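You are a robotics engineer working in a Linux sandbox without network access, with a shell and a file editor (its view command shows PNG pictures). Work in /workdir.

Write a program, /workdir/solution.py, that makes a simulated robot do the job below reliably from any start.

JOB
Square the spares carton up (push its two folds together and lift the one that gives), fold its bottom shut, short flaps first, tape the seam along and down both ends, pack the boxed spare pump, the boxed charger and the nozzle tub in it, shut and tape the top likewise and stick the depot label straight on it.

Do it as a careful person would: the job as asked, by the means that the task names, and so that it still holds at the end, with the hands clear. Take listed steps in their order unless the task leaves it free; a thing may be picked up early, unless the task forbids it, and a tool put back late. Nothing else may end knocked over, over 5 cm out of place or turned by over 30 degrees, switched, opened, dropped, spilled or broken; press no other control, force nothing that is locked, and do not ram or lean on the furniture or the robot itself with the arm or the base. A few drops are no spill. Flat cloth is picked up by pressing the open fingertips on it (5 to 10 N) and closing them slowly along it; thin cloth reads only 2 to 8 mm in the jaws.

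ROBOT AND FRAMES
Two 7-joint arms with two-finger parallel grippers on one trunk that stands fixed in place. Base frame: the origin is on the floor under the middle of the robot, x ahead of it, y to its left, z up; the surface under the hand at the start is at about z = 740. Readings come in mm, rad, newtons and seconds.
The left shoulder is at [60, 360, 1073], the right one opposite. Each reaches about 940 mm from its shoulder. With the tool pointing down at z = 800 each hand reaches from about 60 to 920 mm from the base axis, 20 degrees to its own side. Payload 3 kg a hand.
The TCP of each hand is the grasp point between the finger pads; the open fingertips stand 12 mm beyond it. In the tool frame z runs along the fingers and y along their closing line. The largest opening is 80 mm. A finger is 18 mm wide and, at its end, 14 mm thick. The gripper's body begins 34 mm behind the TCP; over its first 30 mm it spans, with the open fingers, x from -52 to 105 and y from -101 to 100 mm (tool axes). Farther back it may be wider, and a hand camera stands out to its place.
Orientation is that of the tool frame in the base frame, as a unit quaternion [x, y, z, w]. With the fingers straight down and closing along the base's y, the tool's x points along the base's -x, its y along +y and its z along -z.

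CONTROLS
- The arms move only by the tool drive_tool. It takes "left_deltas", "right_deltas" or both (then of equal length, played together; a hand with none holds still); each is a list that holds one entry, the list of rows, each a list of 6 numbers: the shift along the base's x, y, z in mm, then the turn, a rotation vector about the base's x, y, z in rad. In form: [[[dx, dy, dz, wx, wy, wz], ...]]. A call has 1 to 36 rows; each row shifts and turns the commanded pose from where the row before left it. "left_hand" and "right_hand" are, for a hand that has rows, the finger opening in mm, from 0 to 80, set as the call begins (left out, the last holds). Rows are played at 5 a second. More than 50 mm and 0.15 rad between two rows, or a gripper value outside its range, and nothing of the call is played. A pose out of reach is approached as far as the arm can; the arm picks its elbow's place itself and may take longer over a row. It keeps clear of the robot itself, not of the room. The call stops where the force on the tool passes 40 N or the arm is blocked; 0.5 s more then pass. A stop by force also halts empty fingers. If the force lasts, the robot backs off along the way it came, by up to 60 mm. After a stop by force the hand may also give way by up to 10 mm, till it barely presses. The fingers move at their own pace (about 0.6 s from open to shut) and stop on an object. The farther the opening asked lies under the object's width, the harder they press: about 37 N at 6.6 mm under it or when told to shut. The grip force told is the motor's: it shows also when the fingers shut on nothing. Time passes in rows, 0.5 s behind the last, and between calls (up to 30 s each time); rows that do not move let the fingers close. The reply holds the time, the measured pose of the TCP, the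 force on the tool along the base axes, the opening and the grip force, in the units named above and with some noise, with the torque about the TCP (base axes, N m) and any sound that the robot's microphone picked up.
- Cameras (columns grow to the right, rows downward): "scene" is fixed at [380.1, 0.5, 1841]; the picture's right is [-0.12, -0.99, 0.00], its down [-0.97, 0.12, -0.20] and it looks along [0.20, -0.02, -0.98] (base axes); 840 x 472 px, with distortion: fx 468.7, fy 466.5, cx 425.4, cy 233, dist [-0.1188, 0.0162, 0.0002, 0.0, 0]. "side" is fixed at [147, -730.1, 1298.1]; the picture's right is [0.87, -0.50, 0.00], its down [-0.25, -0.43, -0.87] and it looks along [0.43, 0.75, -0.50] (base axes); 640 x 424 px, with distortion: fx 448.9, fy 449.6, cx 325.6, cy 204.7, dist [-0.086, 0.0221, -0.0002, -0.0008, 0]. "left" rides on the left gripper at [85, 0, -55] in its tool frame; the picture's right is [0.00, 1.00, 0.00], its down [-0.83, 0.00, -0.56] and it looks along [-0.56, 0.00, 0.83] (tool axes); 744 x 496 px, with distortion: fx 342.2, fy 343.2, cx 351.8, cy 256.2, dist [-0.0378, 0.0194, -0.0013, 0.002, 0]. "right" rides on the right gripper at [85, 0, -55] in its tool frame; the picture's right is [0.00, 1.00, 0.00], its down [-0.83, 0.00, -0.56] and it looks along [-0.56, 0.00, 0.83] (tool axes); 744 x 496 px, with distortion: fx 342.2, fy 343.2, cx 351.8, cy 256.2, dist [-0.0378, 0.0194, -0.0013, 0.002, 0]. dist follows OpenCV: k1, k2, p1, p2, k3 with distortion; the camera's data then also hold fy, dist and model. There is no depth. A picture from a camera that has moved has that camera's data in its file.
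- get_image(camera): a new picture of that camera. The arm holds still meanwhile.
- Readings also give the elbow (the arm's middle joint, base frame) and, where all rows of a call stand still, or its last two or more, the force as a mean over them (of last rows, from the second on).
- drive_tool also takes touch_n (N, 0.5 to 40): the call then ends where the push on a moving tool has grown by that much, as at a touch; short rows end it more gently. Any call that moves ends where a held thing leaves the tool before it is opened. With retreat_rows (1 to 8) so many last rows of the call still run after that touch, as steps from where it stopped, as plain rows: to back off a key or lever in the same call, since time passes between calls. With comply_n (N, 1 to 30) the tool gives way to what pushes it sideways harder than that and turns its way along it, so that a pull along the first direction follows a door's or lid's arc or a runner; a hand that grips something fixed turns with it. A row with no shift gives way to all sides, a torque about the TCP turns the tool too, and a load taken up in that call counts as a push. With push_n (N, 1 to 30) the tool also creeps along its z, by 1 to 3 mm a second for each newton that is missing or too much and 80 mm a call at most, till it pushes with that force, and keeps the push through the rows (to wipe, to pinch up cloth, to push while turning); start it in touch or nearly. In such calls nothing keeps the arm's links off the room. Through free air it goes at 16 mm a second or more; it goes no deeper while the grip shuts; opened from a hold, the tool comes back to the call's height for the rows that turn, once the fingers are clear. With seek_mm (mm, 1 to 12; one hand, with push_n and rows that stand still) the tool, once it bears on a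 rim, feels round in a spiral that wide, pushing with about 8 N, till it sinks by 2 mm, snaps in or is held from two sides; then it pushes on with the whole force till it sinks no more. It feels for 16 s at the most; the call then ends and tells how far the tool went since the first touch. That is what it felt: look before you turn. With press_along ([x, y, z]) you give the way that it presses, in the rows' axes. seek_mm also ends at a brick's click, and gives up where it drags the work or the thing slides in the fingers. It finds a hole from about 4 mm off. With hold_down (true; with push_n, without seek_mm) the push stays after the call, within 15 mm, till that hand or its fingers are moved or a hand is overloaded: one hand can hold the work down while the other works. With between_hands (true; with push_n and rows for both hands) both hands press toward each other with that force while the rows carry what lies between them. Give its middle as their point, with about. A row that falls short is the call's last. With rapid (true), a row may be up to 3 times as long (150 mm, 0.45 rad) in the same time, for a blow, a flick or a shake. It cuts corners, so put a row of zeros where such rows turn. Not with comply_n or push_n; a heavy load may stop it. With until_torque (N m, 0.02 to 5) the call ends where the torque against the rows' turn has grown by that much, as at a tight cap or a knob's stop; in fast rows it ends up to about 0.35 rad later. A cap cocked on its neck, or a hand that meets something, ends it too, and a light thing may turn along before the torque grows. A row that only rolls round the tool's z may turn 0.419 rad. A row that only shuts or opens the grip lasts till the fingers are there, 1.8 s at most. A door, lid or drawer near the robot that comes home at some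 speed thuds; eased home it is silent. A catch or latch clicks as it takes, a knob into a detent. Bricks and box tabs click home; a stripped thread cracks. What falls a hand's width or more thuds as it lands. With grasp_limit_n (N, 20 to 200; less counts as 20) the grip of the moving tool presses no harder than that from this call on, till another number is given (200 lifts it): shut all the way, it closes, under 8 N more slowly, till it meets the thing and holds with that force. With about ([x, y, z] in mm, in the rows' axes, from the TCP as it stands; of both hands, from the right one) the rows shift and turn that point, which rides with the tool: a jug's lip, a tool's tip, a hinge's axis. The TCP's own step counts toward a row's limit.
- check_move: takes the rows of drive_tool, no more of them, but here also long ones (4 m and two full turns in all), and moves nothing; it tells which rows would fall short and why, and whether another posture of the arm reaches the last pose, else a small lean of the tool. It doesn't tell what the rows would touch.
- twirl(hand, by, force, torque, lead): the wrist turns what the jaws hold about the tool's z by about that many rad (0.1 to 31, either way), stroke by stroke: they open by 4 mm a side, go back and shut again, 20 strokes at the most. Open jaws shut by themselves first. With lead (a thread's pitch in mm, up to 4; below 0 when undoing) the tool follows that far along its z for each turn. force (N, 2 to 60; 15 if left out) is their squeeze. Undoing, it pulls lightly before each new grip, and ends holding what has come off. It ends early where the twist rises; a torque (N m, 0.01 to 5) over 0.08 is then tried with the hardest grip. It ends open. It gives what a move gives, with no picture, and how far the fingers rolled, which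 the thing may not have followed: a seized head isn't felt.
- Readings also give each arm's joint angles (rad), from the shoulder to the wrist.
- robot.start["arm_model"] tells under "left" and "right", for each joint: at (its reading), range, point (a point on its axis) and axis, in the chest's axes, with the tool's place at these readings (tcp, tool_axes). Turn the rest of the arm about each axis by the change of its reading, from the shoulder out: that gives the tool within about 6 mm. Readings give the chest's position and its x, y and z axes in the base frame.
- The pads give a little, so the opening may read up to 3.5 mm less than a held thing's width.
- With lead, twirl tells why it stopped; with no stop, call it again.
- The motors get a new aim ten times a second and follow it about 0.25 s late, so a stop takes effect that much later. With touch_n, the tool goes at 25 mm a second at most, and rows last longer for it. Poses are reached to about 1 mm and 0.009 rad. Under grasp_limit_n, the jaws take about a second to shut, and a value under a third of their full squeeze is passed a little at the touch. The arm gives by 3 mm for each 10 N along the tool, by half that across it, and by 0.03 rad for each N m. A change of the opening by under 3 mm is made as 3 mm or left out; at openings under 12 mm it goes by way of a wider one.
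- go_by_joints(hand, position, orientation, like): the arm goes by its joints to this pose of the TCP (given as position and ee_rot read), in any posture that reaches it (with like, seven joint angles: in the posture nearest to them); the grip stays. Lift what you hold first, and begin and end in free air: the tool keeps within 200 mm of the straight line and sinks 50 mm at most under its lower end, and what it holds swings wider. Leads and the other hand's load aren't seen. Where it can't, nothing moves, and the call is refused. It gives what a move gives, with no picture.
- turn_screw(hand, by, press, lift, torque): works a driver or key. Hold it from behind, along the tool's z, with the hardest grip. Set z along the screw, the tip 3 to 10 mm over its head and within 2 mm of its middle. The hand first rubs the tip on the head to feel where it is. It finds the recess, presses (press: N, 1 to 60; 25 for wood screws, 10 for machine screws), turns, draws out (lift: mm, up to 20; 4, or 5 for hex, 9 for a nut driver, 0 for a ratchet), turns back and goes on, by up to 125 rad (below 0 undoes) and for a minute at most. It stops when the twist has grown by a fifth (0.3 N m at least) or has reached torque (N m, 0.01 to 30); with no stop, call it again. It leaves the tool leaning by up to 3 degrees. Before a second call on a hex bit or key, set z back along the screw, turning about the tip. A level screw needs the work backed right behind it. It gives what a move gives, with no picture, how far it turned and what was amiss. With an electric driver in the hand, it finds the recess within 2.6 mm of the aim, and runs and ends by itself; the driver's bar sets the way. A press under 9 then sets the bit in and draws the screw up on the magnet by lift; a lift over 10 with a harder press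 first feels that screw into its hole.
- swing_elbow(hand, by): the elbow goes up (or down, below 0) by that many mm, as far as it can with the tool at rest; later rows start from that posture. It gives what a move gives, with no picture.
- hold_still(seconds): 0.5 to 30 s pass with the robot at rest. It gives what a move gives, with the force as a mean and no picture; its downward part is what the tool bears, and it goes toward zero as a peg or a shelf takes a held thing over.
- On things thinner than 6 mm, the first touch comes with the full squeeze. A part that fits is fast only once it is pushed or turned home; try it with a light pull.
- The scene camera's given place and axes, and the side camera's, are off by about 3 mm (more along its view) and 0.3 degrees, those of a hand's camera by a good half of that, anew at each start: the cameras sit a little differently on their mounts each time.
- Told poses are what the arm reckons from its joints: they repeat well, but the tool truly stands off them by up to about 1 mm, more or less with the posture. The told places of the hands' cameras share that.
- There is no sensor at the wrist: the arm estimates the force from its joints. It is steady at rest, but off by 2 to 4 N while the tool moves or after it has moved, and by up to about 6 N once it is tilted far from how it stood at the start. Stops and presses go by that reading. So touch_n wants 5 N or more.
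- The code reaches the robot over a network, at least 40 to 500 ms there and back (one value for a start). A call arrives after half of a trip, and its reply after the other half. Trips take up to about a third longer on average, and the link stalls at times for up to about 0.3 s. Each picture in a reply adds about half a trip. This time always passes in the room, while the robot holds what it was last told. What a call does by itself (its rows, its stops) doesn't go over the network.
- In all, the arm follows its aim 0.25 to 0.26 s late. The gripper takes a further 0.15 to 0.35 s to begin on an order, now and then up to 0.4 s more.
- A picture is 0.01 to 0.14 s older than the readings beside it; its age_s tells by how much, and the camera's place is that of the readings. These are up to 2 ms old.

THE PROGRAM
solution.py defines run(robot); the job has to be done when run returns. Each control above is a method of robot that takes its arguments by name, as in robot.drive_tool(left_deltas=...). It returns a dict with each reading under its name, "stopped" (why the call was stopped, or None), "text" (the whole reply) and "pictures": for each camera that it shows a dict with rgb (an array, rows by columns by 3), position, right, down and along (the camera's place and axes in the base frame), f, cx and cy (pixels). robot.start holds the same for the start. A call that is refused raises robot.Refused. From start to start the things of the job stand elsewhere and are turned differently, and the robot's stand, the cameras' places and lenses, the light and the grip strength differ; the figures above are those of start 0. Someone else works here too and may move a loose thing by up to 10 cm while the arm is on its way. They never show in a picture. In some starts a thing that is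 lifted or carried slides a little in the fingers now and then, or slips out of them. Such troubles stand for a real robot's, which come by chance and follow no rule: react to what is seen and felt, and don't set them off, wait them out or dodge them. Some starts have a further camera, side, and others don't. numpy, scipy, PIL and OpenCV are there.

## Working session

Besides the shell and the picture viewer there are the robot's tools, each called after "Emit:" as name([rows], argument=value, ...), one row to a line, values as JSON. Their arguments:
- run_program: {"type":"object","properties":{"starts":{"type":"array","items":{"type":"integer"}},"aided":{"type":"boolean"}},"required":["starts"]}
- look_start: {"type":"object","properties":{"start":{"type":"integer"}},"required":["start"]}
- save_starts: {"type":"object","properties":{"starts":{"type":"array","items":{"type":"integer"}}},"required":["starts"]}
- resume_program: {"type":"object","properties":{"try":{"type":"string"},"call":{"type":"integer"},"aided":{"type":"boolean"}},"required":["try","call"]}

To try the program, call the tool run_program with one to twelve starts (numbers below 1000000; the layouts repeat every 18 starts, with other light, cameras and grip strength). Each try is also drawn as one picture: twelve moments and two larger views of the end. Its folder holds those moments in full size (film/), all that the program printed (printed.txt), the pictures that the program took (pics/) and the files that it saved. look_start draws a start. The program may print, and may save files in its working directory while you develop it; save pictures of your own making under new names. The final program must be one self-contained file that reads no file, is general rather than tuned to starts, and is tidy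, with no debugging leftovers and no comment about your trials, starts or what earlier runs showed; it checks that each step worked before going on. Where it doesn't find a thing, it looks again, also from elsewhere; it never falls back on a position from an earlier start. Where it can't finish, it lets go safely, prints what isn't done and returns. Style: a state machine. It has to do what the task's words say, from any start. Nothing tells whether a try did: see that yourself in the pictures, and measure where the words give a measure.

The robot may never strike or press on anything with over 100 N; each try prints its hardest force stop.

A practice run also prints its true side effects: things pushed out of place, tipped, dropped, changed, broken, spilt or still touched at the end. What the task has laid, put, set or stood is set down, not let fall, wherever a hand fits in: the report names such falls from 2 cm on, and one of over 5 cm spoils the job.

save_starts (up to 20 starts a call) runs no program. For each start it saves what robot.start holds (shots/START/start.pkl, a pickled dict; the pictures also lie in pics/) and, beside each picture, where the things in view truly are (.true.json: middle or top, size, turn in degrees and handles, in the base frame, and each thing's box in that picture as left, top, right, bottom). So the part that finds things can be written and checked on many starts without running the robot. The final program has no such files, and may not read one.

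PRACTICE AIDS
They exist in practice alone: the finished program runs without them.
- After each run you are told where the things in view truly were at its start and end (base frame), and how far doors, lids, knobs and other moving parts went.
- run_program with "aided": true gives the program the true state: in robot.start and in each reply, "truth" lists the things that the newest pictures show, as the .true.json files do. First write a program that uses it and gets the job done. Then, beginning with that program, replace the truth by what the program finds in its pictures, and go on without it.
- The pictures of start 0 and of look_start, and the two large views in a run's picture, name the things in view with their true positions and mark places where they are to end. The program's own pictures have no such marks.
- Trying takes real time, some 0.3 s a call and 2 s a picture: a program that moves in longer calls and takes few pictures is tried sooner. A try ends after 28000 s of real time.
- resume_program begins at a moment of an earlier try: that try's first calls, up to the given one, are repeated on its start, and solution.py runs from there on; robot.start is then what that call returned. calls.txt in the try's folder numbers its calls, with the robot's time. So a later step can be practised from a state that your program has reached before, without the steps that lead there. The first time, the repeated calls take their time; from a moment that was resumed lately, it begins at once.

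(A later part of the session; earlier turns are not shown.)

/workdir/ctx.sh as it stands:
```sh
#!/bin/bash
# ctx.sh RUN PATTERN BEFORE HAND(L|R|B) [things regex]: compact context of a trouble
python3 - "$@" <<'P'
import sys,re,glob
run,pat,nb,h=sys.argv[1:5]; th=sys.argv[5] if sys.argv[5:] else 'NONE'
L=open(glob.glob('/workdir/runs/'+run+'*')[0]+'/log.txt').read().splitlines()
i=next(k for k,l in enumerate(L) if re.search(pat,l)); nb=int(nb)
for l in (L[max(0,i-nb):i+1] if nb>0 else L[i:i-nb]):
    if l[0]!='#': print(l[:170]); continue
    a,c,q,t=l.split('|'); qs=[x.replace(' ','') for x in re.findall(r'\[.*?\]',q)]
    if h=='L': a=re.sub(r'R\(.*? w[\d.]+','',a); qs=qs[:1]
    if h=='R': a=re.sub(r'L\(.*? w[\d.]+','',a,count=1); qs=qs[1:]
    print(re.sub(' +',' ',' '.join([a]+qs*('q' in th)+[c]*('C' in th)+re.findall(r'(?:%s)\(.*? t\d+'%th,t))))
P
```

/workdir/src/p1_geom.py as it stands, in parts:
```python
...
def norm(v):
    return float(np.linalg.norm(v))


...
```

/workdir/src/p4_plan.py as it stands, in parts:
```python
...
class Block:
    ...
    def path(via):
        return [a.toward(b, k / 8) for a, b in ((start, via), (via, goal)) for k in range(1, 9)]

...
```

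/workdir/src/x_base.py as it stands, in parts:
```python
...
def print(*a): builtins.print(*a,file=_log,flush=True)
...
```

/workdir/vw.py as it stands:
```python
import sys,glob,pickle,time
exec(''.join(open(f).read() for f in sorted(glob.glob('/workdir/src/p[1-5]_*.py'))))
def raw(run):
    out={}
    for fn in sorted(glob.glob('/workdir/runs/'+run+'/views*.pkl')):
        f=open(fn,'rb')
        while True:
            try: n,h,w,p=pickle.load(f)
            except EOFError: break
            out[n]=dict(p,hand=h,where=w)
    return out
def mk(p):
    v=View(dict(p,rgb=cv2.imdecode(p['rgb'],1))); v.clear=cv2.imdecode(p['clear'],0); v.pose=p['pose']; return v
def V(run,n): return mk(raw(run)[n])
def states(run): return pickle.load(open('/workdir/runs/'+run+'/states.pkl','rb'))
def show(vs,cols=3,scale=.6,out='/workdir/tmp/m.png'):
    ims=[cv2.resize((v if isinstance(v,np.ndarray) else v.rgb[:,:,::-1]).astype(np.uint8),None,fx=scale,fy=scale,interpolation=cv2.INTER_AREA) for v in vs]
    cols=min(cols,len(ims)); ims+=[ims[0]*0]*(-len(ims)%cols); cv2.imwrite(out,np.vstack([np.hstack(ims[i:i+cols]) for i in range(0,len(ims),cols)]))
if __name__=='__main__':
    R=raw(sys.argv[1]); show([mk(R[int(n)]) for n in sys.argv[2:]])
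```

Emit:
run_program(starts=[46,49,51,54,55,56], aided=true)

```text
start 46: the program ran to its end; ended at 1174 s after 565 calls; force stops 1, the hardest at 40 N; side effects: none; picture: runs/070_start46/film.png
truly, at the start (base frame, mm): spares carton middle [673.0, -68.0, 742.0], turned -89.0 degrees; boxed spare pump middle [656.0, 326.0, 763.0], turned -80.0 degrees; spares carton inside top [629.0, -69.0, 828.0], turned -89.0 degrees; boxed charger middle [548.0, 338.0, 759.0], turned 9.0 degrees; nozzle tub middle [837.0, -241.0, 759.0], turned -174.0 degrees; depot label middle [659.0, 138.0, 815.0], turned -85.0 degrees; spares carton back bottom flap middle [583.0, -240.0, 752.0], turned to 0.0 degrees (shut 90.0, open 0.0); spares carton back wall middle [677.0, -238.0, 752.0], turned to 178.0 degrees (shut 90.0, open 0.0); spares carton right bottom flap middle [588.0, -275.0, 745.0], turned to -0.0 degrees (shut 90.0, open 0.0); label feeder middle [685.0, 140.0, 777.0], turned -85.0 degrees; spares carton right wall middle [677.0, -273.0, 745.0], turned to 2.0 degrees (shut 90.0, open 0.0); spares carton back top flap middle [771.0, -236.0, 752.0], turned to 0.0 degrees (shut 90.0, open 0.0); spares carton front bottom flap middle [579.0, -70.0, 742.0], turned to 0.0 degrees (shut 90.0, open 0.0); spares carton right top flap middle [767.0, -271.0, 745.0], turned to -0.0 degrees (shut 90.0, open 0.0); spares carton left bottom flap middle [582.0, -35.0, 749.0], turned to 0.0 degrees (shut 90.0, open 0.0); spares carton left wall middle [672.0, -33.0, 749.0], turned to 2.0 degrees (shut 90.0, open 0.0)
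truly, at the end (base frame, mm): spares carton middle [636.0, -135.0, 792.0], turned -68.0 degrees; boxed spare pump middle [582.0, -241.0, 770.0], turned 3.0 degrees; spares carton inside top [556.0, -168.0, 748.0], turned -68.0 degrees; boxed charger middle [538.0, -78.0, 766.0], turned 27.0 degrees; nozzle tub middle [571.0, -164.0, 762.0], turned 68.0 degrees; depot label middle [597.0, -156.0, 845.0], turned -158.0 degrees; spares carton right top flap middle [586.0, -241.0, 839.0], turned to 89.9 degrees (shut 90.0, open 0.0); spares carton back top flap middle [516.0, -185.0, 843.0], turned to 90.1 degrees (shut 90.0, open 0.0); spares carton right wall middle [602.0, -281.0, 792.0], turned to 89.8 degrees (shut 90.0, open 0.0); red tape gun middle [646.0, -538.0, 769.0], turned 28.0 degrees; spares carton back wall middle [476.0, -201.0, 792.0], turned to 90.2 degrees (shut 90.0, open 0.0); spares carton front top flap middle [596.0, -151.0, 843.0], turned to 90.2 degrees (shut 90.0, open 0.0)
truly, parts that move: spares carton back bottom flap turns from 90 (shut) to 0 (open) degrees: 0 at the start, -2.4 to 90.3 on the way, 90 at the end; spares carton back wall turns from 90 (shut) to 0 (open) degrees: 178 at the start, 50.3 to 178 on the way, 90.2 at the end; spares carton right bottom flap turns from 90 (shut) to 0 (open) degrees: -0 at the start, -0 to 101.7 on the way, 89.7 at the end; spares carton right wall turns from 90 (shut) to 0 (open) degrees: 2 at the start, 2 to 129.7 on the way, 89.8 at the end; spares carton back top flap turns from 90 (shut) to 0 (open) degrees: 0 at the start, 0 to 90.3 on the way, 90.1 at the end; spares carton front bottom flap turns from 90 (shut) to 0 (open) degrees: 0 at the start, 0 to 90.3 on the way, 90 at the end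; spares carton right top flap turns from 90 (shut) to 0 (open) degrees: -0 at the start, -0 to 100.5 on the way, 89.9 at the end; spares carton left bottom flap turns from 90 (shut) to 0 (open) degrees: 0 at the start, 0 to 101.1 on the way, 89.7 at the end
Trouble in FOLD: stopped in row 10 (right hand): the force on the tool passed its limit at 40 N (the readings are from after the stop); the commanded pose is now the measured one
Trouble in CHECK_LABEL: the standing carton is not in sight
Trouble in RECOVER: the standing carton is not in sight
Trouble in RECOVER: the standing carton is not in sight
Trouble in RECOVER: the standing carton is not in sight
Trouble in RECOVER: the standing carton is not in sight
Not done: stick the label on

start 49: the program ran to its end; ended at 1091 s after 481 calls; force stops 0; side effects: none; picture: runs/070_start49/film.png
truly, at the start (base frame, mm): spares carton middle [603.0, -125.0, 742.0], turned -55.0 degrees; boxed spare pump middle [465.0, 84.0, 763.0], turned -88.0 degrees; spares carton inside top [566.0, -151.0, 828.0], turned -55.0 degrees; boxed charger middle [709.0, 176.0, 759.0], turned 41.0 degrees; nozzle tub middle [808.0, -62.0, 759.0], turned 94.0 degrees; depot label middle [818.0, 116.0, 815.0], turned -80.0 degrees; spares carton left bottom flap middle [509.0, -148.0, 749.0], turned to 0.0 degrees (shut 90.0, open 0.0); spares carton front bottom flap middle [526.0, -179.0, 742.0], turned to 0.0 degrees (shut 90.0, open 0.0); spares carton left wall middle [583.0, -97.0, 749.0], turned to 2.0 degrees (shut 90.0, open 0.0); spares carton back bottom flap middle [623.0, -318.0, 752.0], turned to 0.0 degrees (shut 90.0, open 0.0); spares carton left top flap middle [657.0, -45.0, 749.0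], turned to 0.0 degrees (shut 90.0, open 0.0); spares carton back wall middle [700.0, -265.0, 752.0], turned to 178.0 degrees (shut 90.0, open 0.0); spares carton front top flap middle [680.0, -72.0, 742.0], turned to 0.0 degrees (shut 90.0, open 0.0); spares carton right bottom flap middle [646.0, -345.0, 745.0], turned to -0.0 degrees (shut 90.0, open 0.0); spares carton right wall middle [720.0, -294.0, 745.0], turned to 2.0 degrees (shut 90.0, open 0.0); spares carton back top flap middle [777.0, -211.0, 752.0], turned to 0.0 degrees (shut 90.0, open 0.0)
truly, at the end (base frame, mm): spares carton middle [610.0, -49.0, 792.0], turned -68.0 degrees; boxed spare pump middle [578.0, -159.0, 770.0], turned 19.0 degrees; spares carton inside top [529.0, -81.0, 748.0], turned -68.0 degrees; boxed charger middle [489.0, -5.0, 766.0], turned -143.0 degrees; nozzle tub middle [546.0, -72.0, 762.0], turned -23.0 degrees; depot label middle [516.0, 47.0, 797.0], turned -158.0 degrees; spares carton right top flap middle [558.0, -154.0, 839.0], turned to 89.8 degrees (shut 90.0, open 0.0); red tape gun middle [680.0, -517.0, 769.0], turned 13.0 degrees; spares carton right wall middle [574.0, -194.0, 792.0], turned to 89.9 degrees (shut 90.0, open 0.0)
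truly, parts that move: spares carton left bottom flap turns from 90 (shut) to 0 (open) degrees: 0 at the start, 0 to 101.3 on the way, 89.7 at the end; spares carton front bottom flap turns from 90 (shut) to 0 (open) degrees: 0 at the start, 0 to 90.3 on the way, 90 at the end; spares carton left wall turns from 90 (shut) to 0 (open) degrees: 2 at the start, 2 to 132.5 on the way, 89.9 at the end; spares carton back bottom flap turns from 90 (shut) to 0 (open) degrees: 0 at the start, -2.2 to 90.3 on the way, 90 at the end; spares carton left top flap turns from 90 (shut) to 0 (open) degrees: 0 at the start, 0 to 100.9 on the way, 89.8 at the end; spares carton back wall turns from 90 (shut) to 0 (open) degrees: 178 at the start, 47.5 to 178 on the way, 90.1 at the end; spares carton front top flap turns from 90 (shut) to 0 (open) degrees: 0 at the start, -3.6 to 90.3 on the way, 90.1 at the end; spares carton right bottom flap turns from 90 (shut) to 0 (open) degrees: -0 at the start, -0.1 to 99.8 on the way, 89.7 at the end
Trouble in ARRANGE: the flat carton did not follow the fingers
Trouble in TAPE: the right hand fell short by 13 mm
Trouble in STICK_LABEL: the right hand fell short by 240 mm
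Trouble in TAKE_LABEL: the carton stands in the way
Trouble in TAKE_LABEL: the carton stands in the way
Trouble in TAKE_LABEL: the carton stands in the way
Trouble in TAKE_LABEL: the carton stands in the way
Not done: stick the label on

start 51: the program ran to its end; ended at 1250 s after 585 calls; force stops 0; side effects: none; picture: runs/070_start51/film.png
truly, at the start (base frame, mm): spares carton middle [617.0, -126.0, 742.0], turned -68.0 degrees; boxed spare pump middle [564.0, 96.0, 763.0], turned 160.0 degrees; spares carton inside top [575.0, -143.0, 828.0], turned -68.0 degrees; boxed charger middle [722.0, 159.0, 759.0], turned 67.0 degrees; nozzle tub middle [864.0, 17.0, 759.0], turned -11.0 degrees; depot label middle [823.0, 128.0, 815.0], turned -81.0 degrees; spares carton back bottom flap middle [595.0, -319.0, 752.0], turned to 0.0 degrees (shut 90.0, open 0.0); spares carton right bottom flap middle [612.0, -350.0, 745.0], turned to -0.0 degrees (shut 90.0, open 0.0); spares carton back wall middle [681.0, -283.0, 752.0], turned to 178.0 degrees (shut 90.0, open 0.0); spares carton right wall middle [695.0, -315.0, 745.0], turned to 2.0 degrees (shut 90.0, open 0.0); spares carton front bottom flap middle [530.0, -162.0, 742.0], turned to 0.0 degrees (shut 90.0, open 0.0); spares carton left bottom flap middle [520.0, -128.0, 749.0], turned to 0.0 degrees (shut 90.0, open 0.0); spares carton back top flap middle [768.0, -247.0, 752.0], turned to 0.0 degrees (shut 90.0, open 0.0); spares carton right top flap middle [778.0, -281.0, 745.0], turned to -0.0 degrees (shut 90.0, open 0.0); spares carton left wall middle [603.0, -93.0, 749.0], turned to 2.0 degrees (shut 90.0, open 0.0); red tape gun middle [697.0, -520.0, 769.0],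 turned 33.0 degrees
truly, at the end (base frame, mm): spares carton middle [687.0, -120.0, 792.0], turned -68.0 degrees; boxed spare pump middle [658.0, -228.0, 770.0], turned -163.0 degrees; spares carton inside top [607.0, -152.0, 748.0], turned -68.0 degrees; boxed charger middle [582.0, -65.0, 766.0], turned 27.0 degrees; nozzle tub middle [623.0, -146.0, 762.0], turned 78.0 degrees; depot label middle [745.0, 132.0, 740.0], turned 19.0 degrees; spares carton right top flap middle [636.0, -225.0, 839.0], turned to 89.9 degrees (shut 90.0, open 0.0); spares carton back top flap middle [567.0, -169.0, 843.0], turned to 90.2 degrees (shut 90.0, open 0.0); spares carton right wall middle [652.0, -265.0, 792.0], turned to 89.6 degrees (shut 90.0, open 0.0); red tape gun middle [697.0, -521.0, 769.0], turned 34.0 degrees; spares carton back wall middle [526.0, -185.0, 792.0], turned to 90.4 degrees (shut 90.0, open 0.0)
truly, parts that move: spares carton back bottom flap turns from 90 (shut) to 0 (open) degrees: 0 at the start, -1.6 to 90.3 on the way, 90 at the end; spares carton right bottom flap turns from 90 (shut) to 0 (open) degrees: -0 at the start, -0 to 99.6 on the way, 89.7 at the end; spares carton back wall turns from 90 (shut) to 0 (open) degrees: 178 at the start, 50.1 to 178 on the way, 90.4 at the end; spares carton right wall turns from 90 (shut) to 0 (open) degrees: 2 at the start, 2 to 129.9 on the way, 89.6 at the end; spares carton front bottom flap turns from 90 (shut) to 0 (open) degrees: 0 at the start, 0 to 90.3 on the way, 90 at the end; spares carton left bottom flap turns from 90 (shut) to 0 (open) degrees: 0 at the start, 0 to 99.9 on the way, 89.7 at the end; spares carton back top flap turns from 90 (shut) to 0 (open) degrees: 0 at the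 start, -0.1 to 90.3 on the way, 90.2 at the end; spares carton right top flap turns from 90 (shut) to 0 (open) degrees: -0 at the start, -0 to 98.6 on the way, 89.9 at the end
Trouble in ARRANGE: the flat carton did not follow the fingers
Trouble in FETCH_TUB: the fingers missed the tub
Trouble in STICK_LABEL: the right hand fell short by 248 mm
Trouble in RECOVER: go_by_joints was refused: it found no way there; nothing moved
Trouble in RECOVER: go_by_joints was refused: it found no way there; nothing moved
Trouble in TAKE_LABEL: the label is nowhere to be seen
Trouble in TAKE_LABEL: the label is nowhere to be seen
Trouble in TAKE_LABEL: the label is nowhere to be seen
Trouble in TAKE_LABEL: the label is nowhere to be seen
Not done: stick the label on

start 54: the program ran to its end; ended at 1121 s after 436 calls; force stops 2, the hardest at 40 N; side effects: sc label is still touched; picture: runs/070_start54/film.png
truly, at the start (base frame, mm): spares carton middle [527.0, -31.0, 742.0], turned -82.0 degrees; boxed spare pump middle [510.0, 163.0, 763.0], turned -160.0 degrees; spares carton inside top [483.0, -37.0, 828.0], turned -82.0 degrees; boxed charger middle [476.0, 336.0, 759.0], turned 66.0 degrees; nozzle tub middle [757.0, -254.0, 759.0], turned -135.0 degrees; depot label middle [693.0, 227.0, 815.0], turned -57.0 degrees; spares carton back wall middle [549.0, -199.0, 752.0], turned to 178.0 degrees (shut 90.0, open 0.0); spares carton right wall middle [554.0, -234.0, 745.0], turned to 2.0 degrees (shut 90.0, open 0.0); spares carton back bottom flap middle [456.0, -212.0, 752.0], turned to 0.0 degrees (shut 90.0, open 0.0); spares carton back top flap middle [642.0, -187.0, 752.0], turned to 0.0 degrees (shut 90.0, open 0.0); label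 feeder middle [714.0, 241.0, 777.0], turned -57.0 degrees; spares carton right bottom flap middle [465.0, -246.0, 745.0], turned to -0.0 degrees (shut 90.0, open 0.0); spares carton right top flap middle [643.0, -222.0, 745.0], turned to -0.0 degrees (shut 90.0, open 0.0); red tape gun middle [604.0, -450.0, 769.0], turned 3.0 degrees; spares carton front bottom flap middle [434.0, -44.0, 742.0], turned to 0.0 degrees (shut 90.0, open 0.0); spares carton front top flap middle [620.0, -19.0, 742.0], turned to 0.0 degrees (shut 90.0, open 0.0)
truly, at the end (base frame, mm): spares carton middle [570.0, -66.0, 792.0], turned -69.0 degrees; boxed spare pump middle [532.0, -157.0, 770.0], turned -159.0 degrees; spares carton inside top [490.0, -98.0, 748.0], turned -69.0 degrees; boxed charger middle [469.0, -4.0, 766.0], turned 22.0 degrees; nozzle tub middle [503.0, -80.0, 762.0], turned -114.0 degrees; depot label middle [544.0, -117.0, 951.0], turned -159.0 degrees; spares carton front top flap middle [530.0, -82.0, 843.0], turned to 90.2 degrees (shut 90.0, open 0.0); spares carton back top flap middle [449.0, -116.0, 843.0], turned to 90.2 degrees (shut 90.0, open 0.0); spares carton right top flap middle [518.0, -172.0, 839.0], turned to 90.0 degrees (shut 90.0, open 0.0); spares carton left top flap middle [461.0, -26.0, 839.0], turned to 90.0 degrees (shut 90.0, open 0.0); spares carton right wall middle [534.0, -212.0, 792.0], turned to 89.4 degrees (shut 90.0, open 0.0); spares carton back wall middle [409.0, -131.0, 792.0], turned to 90.6 degrees (shut 90.0, open 0.0); spares carton left wall middle [445.0, 14.0, 792.0], turned to 89.4 degrees (shut 90.0, open 0.0); spares carton front bottom flap middle [530.0, -82.0, 742.0], turned to 90.0 degrees (shut 90.0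, open 0.0); spares carton right bottom flap middle [518.0, -172.0, 745.0], turned to 89.7 degrees (shut 90.0, open 0.0); spares carton left bottom flap middle [461.0, -26.0, 745.0], turned to 89.7 degrees (shut 90.0, open 0.0)
truly, parts that move: spares carton back wall turns from 90 (shut) to 0 (open) degrees: 178 at the start, 50.3 to 178 on the way, 90.6 at the end; spares carton right wall turns from 90 (shut) to 0 (open) degrees: 2 at the start, 2 to 129.7 on the way, 89.4 at the end; spares carton back bottom flap turns from 90 (shut) to 0 (open) degrees: 0 at the start, -2.8 to 90.3 on the way, 90 at the end; spares carton back top flap turns from 90 (shut) to 0 (open) degrees: 0 at the start, 0 to 90.3 on the way, 90.2 at the end; spares carton right bottom flap turns from 90 (shut) to 0 (open) degrees: -0 at the start, -0 to 99.9 on the way, 89.7 at the end; spares carton right top flap turns from 90 (shut) to 0 (open) degrees: -0 at the start, -0 to 100.2 on the way, 90 at the end; spares carton front bottom flap turns from 90 (shut) to 0 (open) degrees: 0 at the start, 0 to 90.3 on the way, 90 at the end; spares carton front top flap turns from 90 (shut) to 0 (open) degrees: 0 at the start, -4.1 to 90.3 on the way, 90.2 at the end
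Trouble in PACK: stopped in row 9 (left hand): the force on the tool passed its limit at 40 N (the readings are from after the stop); the commanded pose is now the measured one
Trouble in TAPE: stopped in row 6 (left hand): the force on the tool passed its limit at 40 N (the readings are from after the stop); the commanded pose is now the measured one
Trouble in CHECK_TAPE: no strip runs along the seam and down both ends yet
Trouble in STICK_LABEL: the right hand fell short by 238 mm
Trouble in RECOVER: go_by_joints was refused: it found no way there; nothing moved
Trouble in RECOVER: go_by_joints was refused: it found no way there; nothing moved
Trouble in RECOVER: go_by_joints was refused: it found no way there; nothing moved
Trouble in RECOVER: go_by_joints was refused: it found no way there; nothing moved
Not done: stick the label on

start 55: the program ran to its end; ended at 963 s after 364 calls; force stops 0; side effects: none; picture: runs/070_start55/film.png
truly, at the start (base frame, mm): spares carton middle [561.0, -194.0, 742.0], turned -91.0 degrees; boxed spare pump middle [461.0, 114.0, 763.0], turned -61.0 degrees; spares carton inside top [516.0, -193.0, 828.0], turned -91.0 degrees; boxed charger middle [592.0, 45.0, 759.0], turned -126.0 degrees; nozzle tub middle [777.0, -110.0, 759.0], turned 144.0 degrees; depot label middle [770.0, 47.0, 815.0], turned -66.0 degrees; spares carton back bottom flap middle [464.0, -362.0, 752.0], turned to 0.0 degrees (shut 90.0, open 0.0); spares carton back wall middle [558.0, -363.0, 752.0], turned to 178.0 degrees (shut 90.0, open 0.0); spares carton right bottom flap middle [468.0, -397.0, 745.0], turned to -0.0 degrees (shut 90.0, open 0.0); spares carton right wall middle [558.0, -399.0, 745.0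], turned to 2.0 degrees (shut 90.0, open 0.0); spares carton front bottom flap middle [467.0, -192.0, 742.0], turned to 0.0 degrees (shut 90.0, open 0.0); spares carton left bottom flap middle [471.0, -157.0, 749.0], turned to 0.0 degrees (shut 90.0, open 0.0); spares carton back top flap middle [652.0, -365.0, 752.0], turned to 0.0 degrees (shut 90.0, open 0.0); label feeder middle [793.0, 58.0, 777.0], turned -66.0 degrees; spares carton left wall middle [561.0, -159.0, 749.0], turned to 2.0 degrees (shut 90.0, open 0.0); spares carton right top flap middle [648.0, -400.0, 745.0], turned to -0.0 degrees (shut 90.0, open 0.0)
truly, at the end (base frame, mm): spares carton middle [588.0, -195.0, 792.0], turned -68.0 degrees; boxed spare pump middle [558.0, -305.0, 770.0], turned 20.0 degrees; spares carton inside top [507.0, -227.0, 748.0], turned -68.0 degrees; boxed charger middle [494.0, -140.0, 766.0], turned -158.0 degrees; nozzle tub middle [525.0, -219.0, 762.0], turned 126.0 degrees; depot label middle [548.0, -212.0, 845.0], turned -158.0 degrees; spares carton left top flap middle [478.0, -154.0, 839.0], turned to 89.9 degrees (shut 90.0, open 0.0); spares carton right top flap middle [536.0, -300.0, 839.0], turned to 89.9 degrees (shut 90.0, open 0.0); spares carton left wall middle [462.0, -114.0, 792.0], turned to 89.6 degrees (shut 90.0, open 0.0); spares carton right wall middle [553.0, -340.0, 792.0], turned to 89.6 degrees (shut 90.0, open 0.0); red tape gun middle [640.0, -570.0, 769.0], turned 27.0 degrees; spares carton front top flap middle [548.0, -211.0, 843.0], turned to 90.2 degrees (shut 90.0, open 0.0); spares carton back top flap middle [467.0, -244.0, 843.0], turned to 90.2 degrees (shut 90.0, open 0.0); spares carton left bottom flap middle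 [478.0, -154.0, 745.0], turned to 89.7 degrees (shut 90.0, open 0.0); spares carton right bottom flap middle [536.0, -300.0, 745.0], turned to 89.7 degrees (shut 90.0, open 0.0); spares carton back wall middle [427.0, -260.0, 792.0], turned to 90.4 degrees (shut 90.0, open 0.0)
truly, parts that move: spares carton back bottom flap turns from 90 (shut) to 0 (open) degrees: 0 at the start, -2.7 to 90.3 on the way, 90 at the end; spares carton back wall turns from 90 (shut) to 0 (open) degrees: 178 at the start, 50.4 to 178 on the way, 90.4 at the end; spares carton right bottom flap turns from 90 (shut) to 0 (open) degrees: -0 at the start, -0 to 99.9 on the way, 89.7 at the end; spares carton right wall turns from 90 (shut) to 0 (open) degrees: 2 at the start, 2 to 129.6 on the way, 89.6 at the end; spares carton front bottom flap turns from 90 (shut) to 0 (open) degrees: 0 at the start, 0 to 90.3 on the way, 90 at the end; spares carton left bottom flap turns from 90 (shut) to 0 (open) degrees: 0 at the start, 0 to 99.8 on the way, 89.7 at the end; spares carton back top flap turns from 90 (shut) to 0 (open) degrees: 0 at the start, 0 to 90.3 on the way, 90.2 at the end; spares carton left wall turns from 90 (shut) to 0 (open) degrees: 2 at the start, 2 to 129.6 on the way, 89.6 at the end

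start 56: the program ran to its end; ended at 834 s after 476 calls; force stops 0; side effects: none; picture: runs/070_start56/film.png
truly, at the start (base frame, mm): spares carton middle [610.0, -65.0, 742.0], turned -90.0 degrees; boxed spare pump middle [562.0, 158.0, 763.0], turned -128.0 degrees; spares carton inside top [565.0, -65.0, 828.0], turned -90.0 degrees; boxed charger middle [599.0, 303.0, 759.0], turned -70.0 degrees; nozzle tub middle [787.0, -53.0, 759.0], turned 13.0 degrees; depot label middle [740.0, 185.0, 815.0], turned -90.0 degrees; spares carton back bottom flap middle [516.0, -235.0, 752.0], turned to 0.0 degrees (shut 90.0, open 0.0); spares carton back wall middle [610.0, -235.0, 752.0], turned to 178.0 degrees (shut 90.0, open 0.0); spares carton front bottom flap middle [516.0, -65.0, 742.0], turned to 0.0 degrees (shut 90.0, open 0.0); spares carton left bottom flap middle [520.0, -30.0, 749.0], turned to 0.0 degrees (shut 90.0, open 0.0); spares carton left wall middle [610.0, -30.0, 749.0], turned to 2.0 degrees (shut 90.0, open 0.0); spares carton right bottom flap middle [520.0, -270.0, 745.0], turned to -0.0 degrees (shut 90.0, open 0.0); spares carton right wall middle [610.0, -270.0, 745.0], turned to 2.0 degrees (shut 90.0, open 0.0); spares carton back top flap middle [704.0, -235.0, 752.0], turned to 0.0 degrees (shut 90.0, open 0.0); spares carton front top flap middle [704.0, -65.0, 742.0], turned to 0.0 degrees (shut 90.0, open 0.0); label feeder middle [766.0, 185.0, 777.0], turned -90.0 degrees
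truly, at the end (base frame, mm): spares carton middle [616.0, -171.0, 792.0], turned -91.0 degrees; boxed spare pump middle [548.0, -260.0, 770.0], turned 175.0 degrees; spares carton inside top [529.0, -170.0, 748.0], turned -91.0 degrees; boxed charger middle [547.0, -76.0, 766.0], turned 1.0 degrees; nozzle tub middle [787.0, -53.0, 759.0], turned 13.0 degrees; depot label middle [740.0, 185.0, 815.0], turned -90.0 degrees; spares carton right top flap middle [528.0, -292.0, 882.0], turned to -0.0 degrees (shut 90.0, open 0.0); spares carton back top flap middle [443.0, -170.0, 886.0], turned to 1.3 degrees (shut 90.0, open 0.0); spares carton right wall middle [528.0, -292.0, 792.0], turned to 89.9 degrees (shut 90.0, open 0.0); spares carton front top flap middle [616.0, -171.0, 886.0], turned to -0.5 degrees (shut 90.0, open 0.0); red tape gun middle [640.0, -505.0, 769.0], turned 10.0 degrees; spares carton right bottom flap middle [529.0, -249.0, 746.0], turned to 89.9 degrees (shut 90.0, open 0.0); spares carton back wall middle [442.0, -170.0, 792.0], turned to 90.1 degrees (shut 90.0, open 0.0)
truly, parts that move: spares carton back bottom flap turns from 90 (shut) to 0 (open) degrees: 0 at the start, -2.3 to 90.3 on the way, 90.1 at the end; spares carton back wall turns from 90 (shut) to 0 (open) degrees: 178 at the start, 51.1 to 178 on the way, 90.1 at the end; spares carton front bottom flap turns from 90 (shut) to 0 (open) degrees: 0 at the start, 0 to 90.3 on the way, 90.2 at the end; spares carton left bottom flap turns from 90 (shut) to 0 (open) degrees: 0 at the start, 0 to 100.3 on the way, 89.9 at the end; spares carton left wall turns from 90 (shut) to 0 (open) degrees: 2 at the start, 2 to 128.9 on the way, 89.9 at the end; spares carton right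 bottom flap turns from 90 (shut) to 0 (open) degrees: -0 at the start, -0 to 100.5 on the way, 89.9 at the end; spares carton right wall turns from 90 (shut) to 0 (open) degrees: 2 at the start, 2 to 128.9 on the way, 89.9 at the end; spares carton back top flap turns from 90 (shut) to 0 (open) degrees: 0 at the start, 0 to 3.5 on the way, 1.3 at the end
Trouble in PACK: the standing carton is not in sight
Trouble in RECOVER: the standing carton is not in sight
Trouble in PACK: the standing carton is not in sight
Trouble in RECOVER: the standing carton is not in sight
Trouble in RECOVER: the standing carton is not in sight
Trouble in RECOVER: the standing carton is not in sight
Trouble in RECOVER: the standing carton is not in sight
Not done: pack the tub, fold the top, tape the top, stick the label on
```

```bash
cd /workdir; for s in 49 51 54; do ./ctx.sh 070_start$s 'TROUBLE stick_label' 3 R 'q' | head -3 | cut -c1-130; done; ./ctx.sh 070_start55 '== .* stick_label' -5 R 'q' | cut -c1-130; ./ctx.sh 070_start56 'TROUBLE pack' 24 R | grep '>'; ./ctx.sh 070_start46 'TROUBLE check_label' 24 R | grep '>'; ./ctx.sh 070_start46 'TROUBLE fold' 5 R 'pump|tub|C' | cut -c1-200
```

```text
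#372 897s stick_label:12 R(652,-410,1004) f(1,2,-1) w79.9 [-0.9,0.9,0.76,1.4,0.46,1.78,0.99]
#373 903s stick_label:14 R(646,-333,992) f(2,0,-1) w29.6 [0.91,0.74,-1.32,2.0,1.52,1.7,2.07]
#374 904s stick_label:14 R(646,-333,991) f(2,0,-1) w29.6 [0.91,0.73,-1.32,2.01,1.52,1.7,2.07]
#423 936s stick_label:12 R(705,-396,1004) f(-1,-1,2) w79.9 [-0.75,1.07,0.75,1.09,0.44,1.85,1.1]
#424 942s stick_label:14 R(699,-326,993) f(0,1,2) w30.2 [0.74,0.78,-1.16,1.8,1.56,1.7,2.07]
#425 942s stick_label:14 R(699,-326,993) f(0,1,2) w30.2 [0.74,0.78,-1.16,1.8,1.56,1.7,2.07]
#403 1071s stick_label:12 R(604,-383,1004) f(-3,2,-5) w80.1 [-0.6,0.59,0.3,1.66,0.75,1.83,0.75]
#404 1078s stick_label:14 R(598,-305,993) f(-2,-1,-3) w30.3 [1.16,0.73,-1.5,2.19,1.53,1.69,2.08]
#405 1079s stick_label:14 R(598,-304,993) f(-2,-1,-4) w30.3 [1.16,0.72,-1.5,2.19,1.53,1.69,2.07]
== 29 stick_label call 346 grip 0.1
#347 909s stick_label:10 R(604,-471,1004) f(0,0,0) w79.9 [-0.71,0.71,0.3,1.46,0.65,1.97,0.75]
#349 914s stick_label:12 R(604,-471,1004) f(-1,0,0) w79.9 [-0.71,0.71,0.3,1.46,0.65,1.97,0.75]
#350 922s stick_label:14 R(593,-338,982) f(0,1,1) w30.2 [-0.92,0.36,0.92,1.99,0.09,1.22,-1.72]
#351 925s stick_label:14 R(563,-250,880) f(-1,0,1) w30.2 [-0.85,0.47,0.96,2.27,0.06,0.73,-1.92]
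  >172 find_inside carton S(89.4,12.3,85.0) ('(616,-171,792)', -91.0, 90) 0.0s
  >177 fit_standing carton None ('(616,-171,792)', -91.0, 90) 0.5s
  >181 fit_standing carton S(528.5,-168.5,-90.6) [ 1.4  2.  14.3] ('(616,-171,792)', -91.0, 90) 0.4s
  >186 fit_standing carton None ('(616,-171,792)', -91.0, 90) 0.5s
  >190 fit_standing carton S(528.0,-168.9,-90.9) [ 1.2  2.2 17.4] ('(616,-171,792)', -91.0, 90) 0.4s
  >195 fit_standing carton None ('(616,-171,792)', -91.0, 90) 0.4s
  >199 fit_standing carton S(527.6,-168.2,-90.4) [ 1.4  2.4 27.4] ('(616,-171,792)', -91.0, 90) 0.4s
  >386 fit_standing carton None ('(636,-135,792)', -68.0, 90) 0.3s
  >390 fit_standing carton S(556.4,-171.5,-68.3) [82.4 89.6 89.8] ('(636,-135,792)', -68.0, 90) 0.3s
  >395 fit_standing carton None ('(636,-135,792)', -68.0, 90) 0.3s
  >399 fit_standing carton S(556.2,-172.2,-68.2) [82.8 87.9 90. ] ('(636,-135,792)', -68.0, 90) 0.3s
  >404 fit_standing carton None ('(636,-135,792)', -68.0, 90) 0.3s
  >408 fit_standing carton S(555.9,-172.0,-68.2) [82.8 88.  89.8] ('(636,-135,792)', -68.0, 90) 0.4s
#266 613s fold:38 R(650,-168,954) f(1,2,-1) w80.0 C(637,-139,792) y-68 t90 bbf=90 btf=90 fbf=90 lbf=89 ltf=90 lw=89 rtf=90 pump(582,-244,770) y3 t0 tub(572,-168,762) y67 t0
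#267 616s fold:40 R(592,-192,918) f(-4,-4,11) w80.0 C(637,-139,792) y-68 t90 bbf=90 btf=90 fbf=90 ftf=43 lbf=89 ltf=90 lw=89 rtf=90 pump(582,-244,770) y3 t0 tub(572,-168,762) y67 t0
#268 620s fold:41 R(592,-192,918) f(-5,-5,11) w80.0 C(637,-139,792) y-68 t90 bbf=90 btf=49 fbf=90 ftf=44 ltf=87 lw=89 rbf=89 rtf=87 pump(583,-244,770) y3 t0 tub(572,-168,763) y67 t0
#269 623s fold:42 R(571,-200,858) f(1,0,4) w80.0 C(637,-139,792) y-68 t90 bbf=90 btf=49 fbf=90 ftf=89 lbf=89 ltf=89 rbf=89 rtf=89 pump(583,-244,770) y3 t0 tub(572,-168,762) y67 t0
!STOP stopped in row 10 (right hand): the force on the tool passed its limit at 40 N (the readings are from after the stop); the commanded pose is now the m
!TROUBLE fold stopped in row 10 (right hand): the force on the tool passed its limit at 40 N (the readings are from after the stop); the commanded pose is now the m
```

```bash
cd /workdir && ./ctx.sh 070_start54 'TROUBLE pack' 5 L 'pump|tub|charger' | cut -c1-180; ./ctx.sh 070_start54 'TROUBLE tape' 7 B 'q' | cut -c1-210; ./ctx.sh 070_start49 'TROUBLE tape' 9 R 'q' | cut -c1-150
```

```text
#183 510s hover:3 L(476,337,982) f(0,-1,0) w77.7 pump(559,-262,770) y176 t0 charger(476,336,759) y66 t0 tub(757,-254,759) y-135 t0
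#184 511s hover:5 L(476,336,882) f(0,-2,1) w77.7 pump(559,-262,770) y176 t0 charger(476,336,759) y66 t0 tub(757,-254,759) y-135 t0
  >185 find_thing charger S(476.2,336.1,66.5) ('(476,336,759)', 66.0, 0) 1.0s
#186 516s pack:15 L(477,336,792) f(0,-1,0) w77.7 pump(559,-262,770) y176 t0 charger(419,353,759) y69 t0 tub(757,-254,759) y-135 t0
!STOP stopped in row 9 (left hand): the force on the tool passed its limit at 40 N (the readings are from after the stop); the commanded pose is now the mea
!TROUBLE pack stopped in row 9 (left hand): the force on the tool passed its limit at 40 N (the readings are from after the stop); the commanded pose is now the mea
== 27 tape call 294 grip 27.2
  >295 fit_standing carton S(511.9,-146.2,-68.2) [80.9 53.  47. ] ('(589,-109,792)', -68.0, 90) 0.3s
#296 776s tape:7 L(418,84,1028) f(0,-1,0) w79.8 R(608,-383,1003) f(1,1,-2) w21.9 g(-2,2,0) [0.2,-0.34,0.43,2.56,0.35,0.76,-0.82] [-1.73,1.41,1.43,2.34,-2.7,0.2,-1.86]
#297 778s tape:9 L(476,-60,918) f(-1,-1,0) w79.8 R(608,-383,1003) f(0,1,-2) w21.9 g(-2,2,0) [0.28,0.31,0.5,2.19,-0.13,0.5,-0.34] [-1.73,1.41,1.43,2.34,-2.7,0.2,-1.86]
#298 781s tape:10 L(477,-60,862) f(-3,2,9) w79.2 R(608,-383,1003) f(-2,1,-3) w21.9 g(-2,2,0) [0.34,0.43,0.42,2.2,-0.23,0.38,-0.27] [-1.73,1.41,1.43,2.34,-2.7,0.2,-1.86]
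!STOP stopped in row 6 (left hand): the force on the tool passed its limit at 40 N (the readings are from after the stop); the commanded pose is now the mea
#299 786s tape:13 L(343,270,1105) f(1,-2,0) w79.8 R(608,-383,1003) f(-2,0,-3) w21.9 g(-2,3,1) [0.1,-0.94,0.1,2.78,0.26,1.21,-1.11] [-1.73,1.41,1.43,2.34,-2.7,0.2,-1.86]
!TROUBLE tape stopped in row 6 (left hand): the force on the tool passed its limit at 40 N (the readings are from after the stop); the commanded pose is now the mea
#152 364s press_roller:7 R(535,62,1031) f(1,6,-4) w22.6 g(-1,-1,-1) heard: rip [-1.34,-0.46,2.24,2.09,-1.51,0.96,-1.83]
#153 366s press_roller:7 R(535,60,1032) f(1,7,-6) w22.9 g(0,-1,0) [-1.34,-0.45,2.23,2.1,-1.52,0.96,-1.82]
#154 369s end_strip:6 R(536,60,1005) f(1,4,-3) w22.9 g(-1,-2,-1) heard: rip [-1.3,-0.56,2.19,2.09,-1.47,0.9,-1.78]
#155 370s end_strip:6 R(536,60,1005) f(1,4,-3) w22.9 g(0,-1,-1) [-1.3,-0.56,2.19,2.09,-1.47,0.9,-1.78]
#156 371s end_strip:6 R(536,60,1005) f(1,4,-3) w22.9 g(0,-1,-1) [-1.3,-0.56,2.19,2.09,-1.47,0.9,-1.78]
#157 372s tape:27 R(536,60,1005) f(1,4,-3) w22.9 g(0,-1,-1) [-1.3,-0.56,2.19,2.09,-1.47,0.9,-1.78]
#158 373s tape:27 R(536,60,1005) f(1,4,-4) w22.9 g(0,-1,-1) [-1.3,-0.56,2.19,2.09,-1.47,0.9,-1.78]
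#159 374s tape:27 R(536,60,1005) f(1,4,-4) w22.9 g(0,-1,-1) [-1.3,-0.56,2.19,2.09,-1.47,0.9,-1.78]
#160 381s tape:28 R(536,58,1004) f(2,-1,-6) w22.9 g(-1,-1,0) [-1.3,-0.56,2.19,2.09,-1.47,0.9,-1.79]
!TROUBLE tape the right hand fell short by 13 mm
```

```bash
cd /workdir && cat > forces.py <<'E'
import sys,re,glob,collections,numpy as np
D=collections.defaultdict(list)
for p in sys.argv[1:]:
  for f in glob.glob('/workdir/runs/'+p+'*/log.txt'):
    low=''
    for l in open(f):
        if l.startswith('==') and ' pack ' in l: low='low'
        m=re.match(r'#\d+ \d+s (\S+) L\((.*?)\) f\((.*?)\).*? R\((.*?)\) f\((.*?)\)',l)
        if m:
            for h,g in(('L',3),('R',5)): D[m[1],low,h].append(np.linalg.norm(eval(m[g])))
for k,v in sorted(D.items()):
    if max(v)>17: print(*k,len(v),np.percentile(v,[0,50,100]).round())
E
python3 forces.py 069 070; cat > tmp/c7.py <<'E'
import sys; sys.path.insert(0,'/workdir')
from vw import *
vs=[V('070_start56',176),V('070_start56',177),V('070_start46',385),V('070_start46',386)]
show(vs+[np.dstack([v.grey,v.yellow,v.brown]).astype(np.uint8)*200 for v in vs],4,.45)
E
python3 tmp/c7.py
```

```text
arrange:10  L 19 [11. 16. 21.]
arrange:10  R 19 [ 9. 14. 21.]
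arrange:11  L 19 [ 9. 14. 19.]
arrange:11  R 19 [ 8. 13. 18.]
begin_strip:10  L 14 [12. 14. 17.]
begin_strip:10 low L 10 [12. 15. 18.]
begin_strip:3  L 14 [12. 15. 19.]
begin_strip:3 low L 10 [13. 16. 19.]
begin_strip:6  L 14 [12. 15. 20.]
begin_strip:6 low L 10 [14. 17. 19.]
begin_strip:7  L 14 [12. 15. 19.]
begin_strip:7 low L 10 [13. 17. 19.]
begin_strip:8  L 14 [11. 14. 18.]
begin_strip:8 low L 10 [14. 16. 19.]
clear_hands:6  R 52 [ 0.  1. 19.]
clear_hands:8 low L 53 [ 0.  2. 36.]
end_strip:10  L 21 [ 1. 17. 19.]
end_strip:10 low L 14 [17. 19. 24.]
end_strip:4  L 15 [13. 17. 21.]
end_strip:4 low L 10 [18. 20. 24.]
end_strip:6  L 15 [13. 17. 19.]
end_strip:6 low L 10 [16. 19. 22.]
fetch_tub:24  R 12 [ 0.  1. 25.]
fetch_tub:25  R 24 [ 0.  2. 19.]
lift_fold:10  R 14 [ 8. 13. 19.]
lift_fold:9  R 14 [11. 15. 21.]
place:10  L 2 [16. 17. 18.]
place:10 low L 13 [13. 16. 19.]
place:10 low R 13 [13. 15. 18.]
place:8  L 2 [20. 21. 23.]
place:8 low L 13 [15. 20. 25.]
place:8 low R 13 [13. 15. 17.]
press_roller:3  L 27 [12. 16. 20.]
press_roller:3 low L 20 [14. 19. 24.]
press_roller:7  L 254 [12. 15. 20.]
press_roller:7 low L 177 [13. 17. 24.]
push_folds:11  L 14 [25. 28. 31.]
push_folds:11  R 14 [21. 24. 27.]
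stand_up:14  R 14 [10. 12. 17.]
stand_up:18  L 14 [10. 14. 17.]
stick_label:15 low R 6 [12. 15. 20.]
stick_label:16 low R 12 [12. 15. 20.]
stick_label:17 low R 6 [12. 15. 20.]
stick_label:18 low R 6 [11. 15. 20.]
stow:9 low L 23 [ 1.  4. 32.]
take_label:14 low L 13 [ 2. 15. 22.]
take_label:16 low L 14 [ 2. 14. 18.]
tape:10  L 14 [13. 15. 20.]
tape:10 low L 11 [10. 16. 18.]
tape:23  L 14 [13. 18. 20.]
tape:23 low L 10 [17. 20. 24.]
tape:27  L 17 [ 1. 15. 19.]
tape:27 low L 10 [17. 19. 24.]
turn_over:11  L 13 [13. 16. 19.]
turn_over:11  R 13 [13. 16. 20.]
turn_over:12  L 26 [13. 15. 20.]
turn_over:12  R 26 [12. 15. 22.]
turn_over:14  L 13 [12. 15. 19.]
turn_over:14  R 13 [12. 15. 19.]
turn_over:16  L 13 [14. 17. 25.]
turn_over:16  R 13 [12. 15. 21.]
turn_over:8  L 13 [13. 19. 21.]
turn_over:8  R 13 [13. 14. 18.]
```

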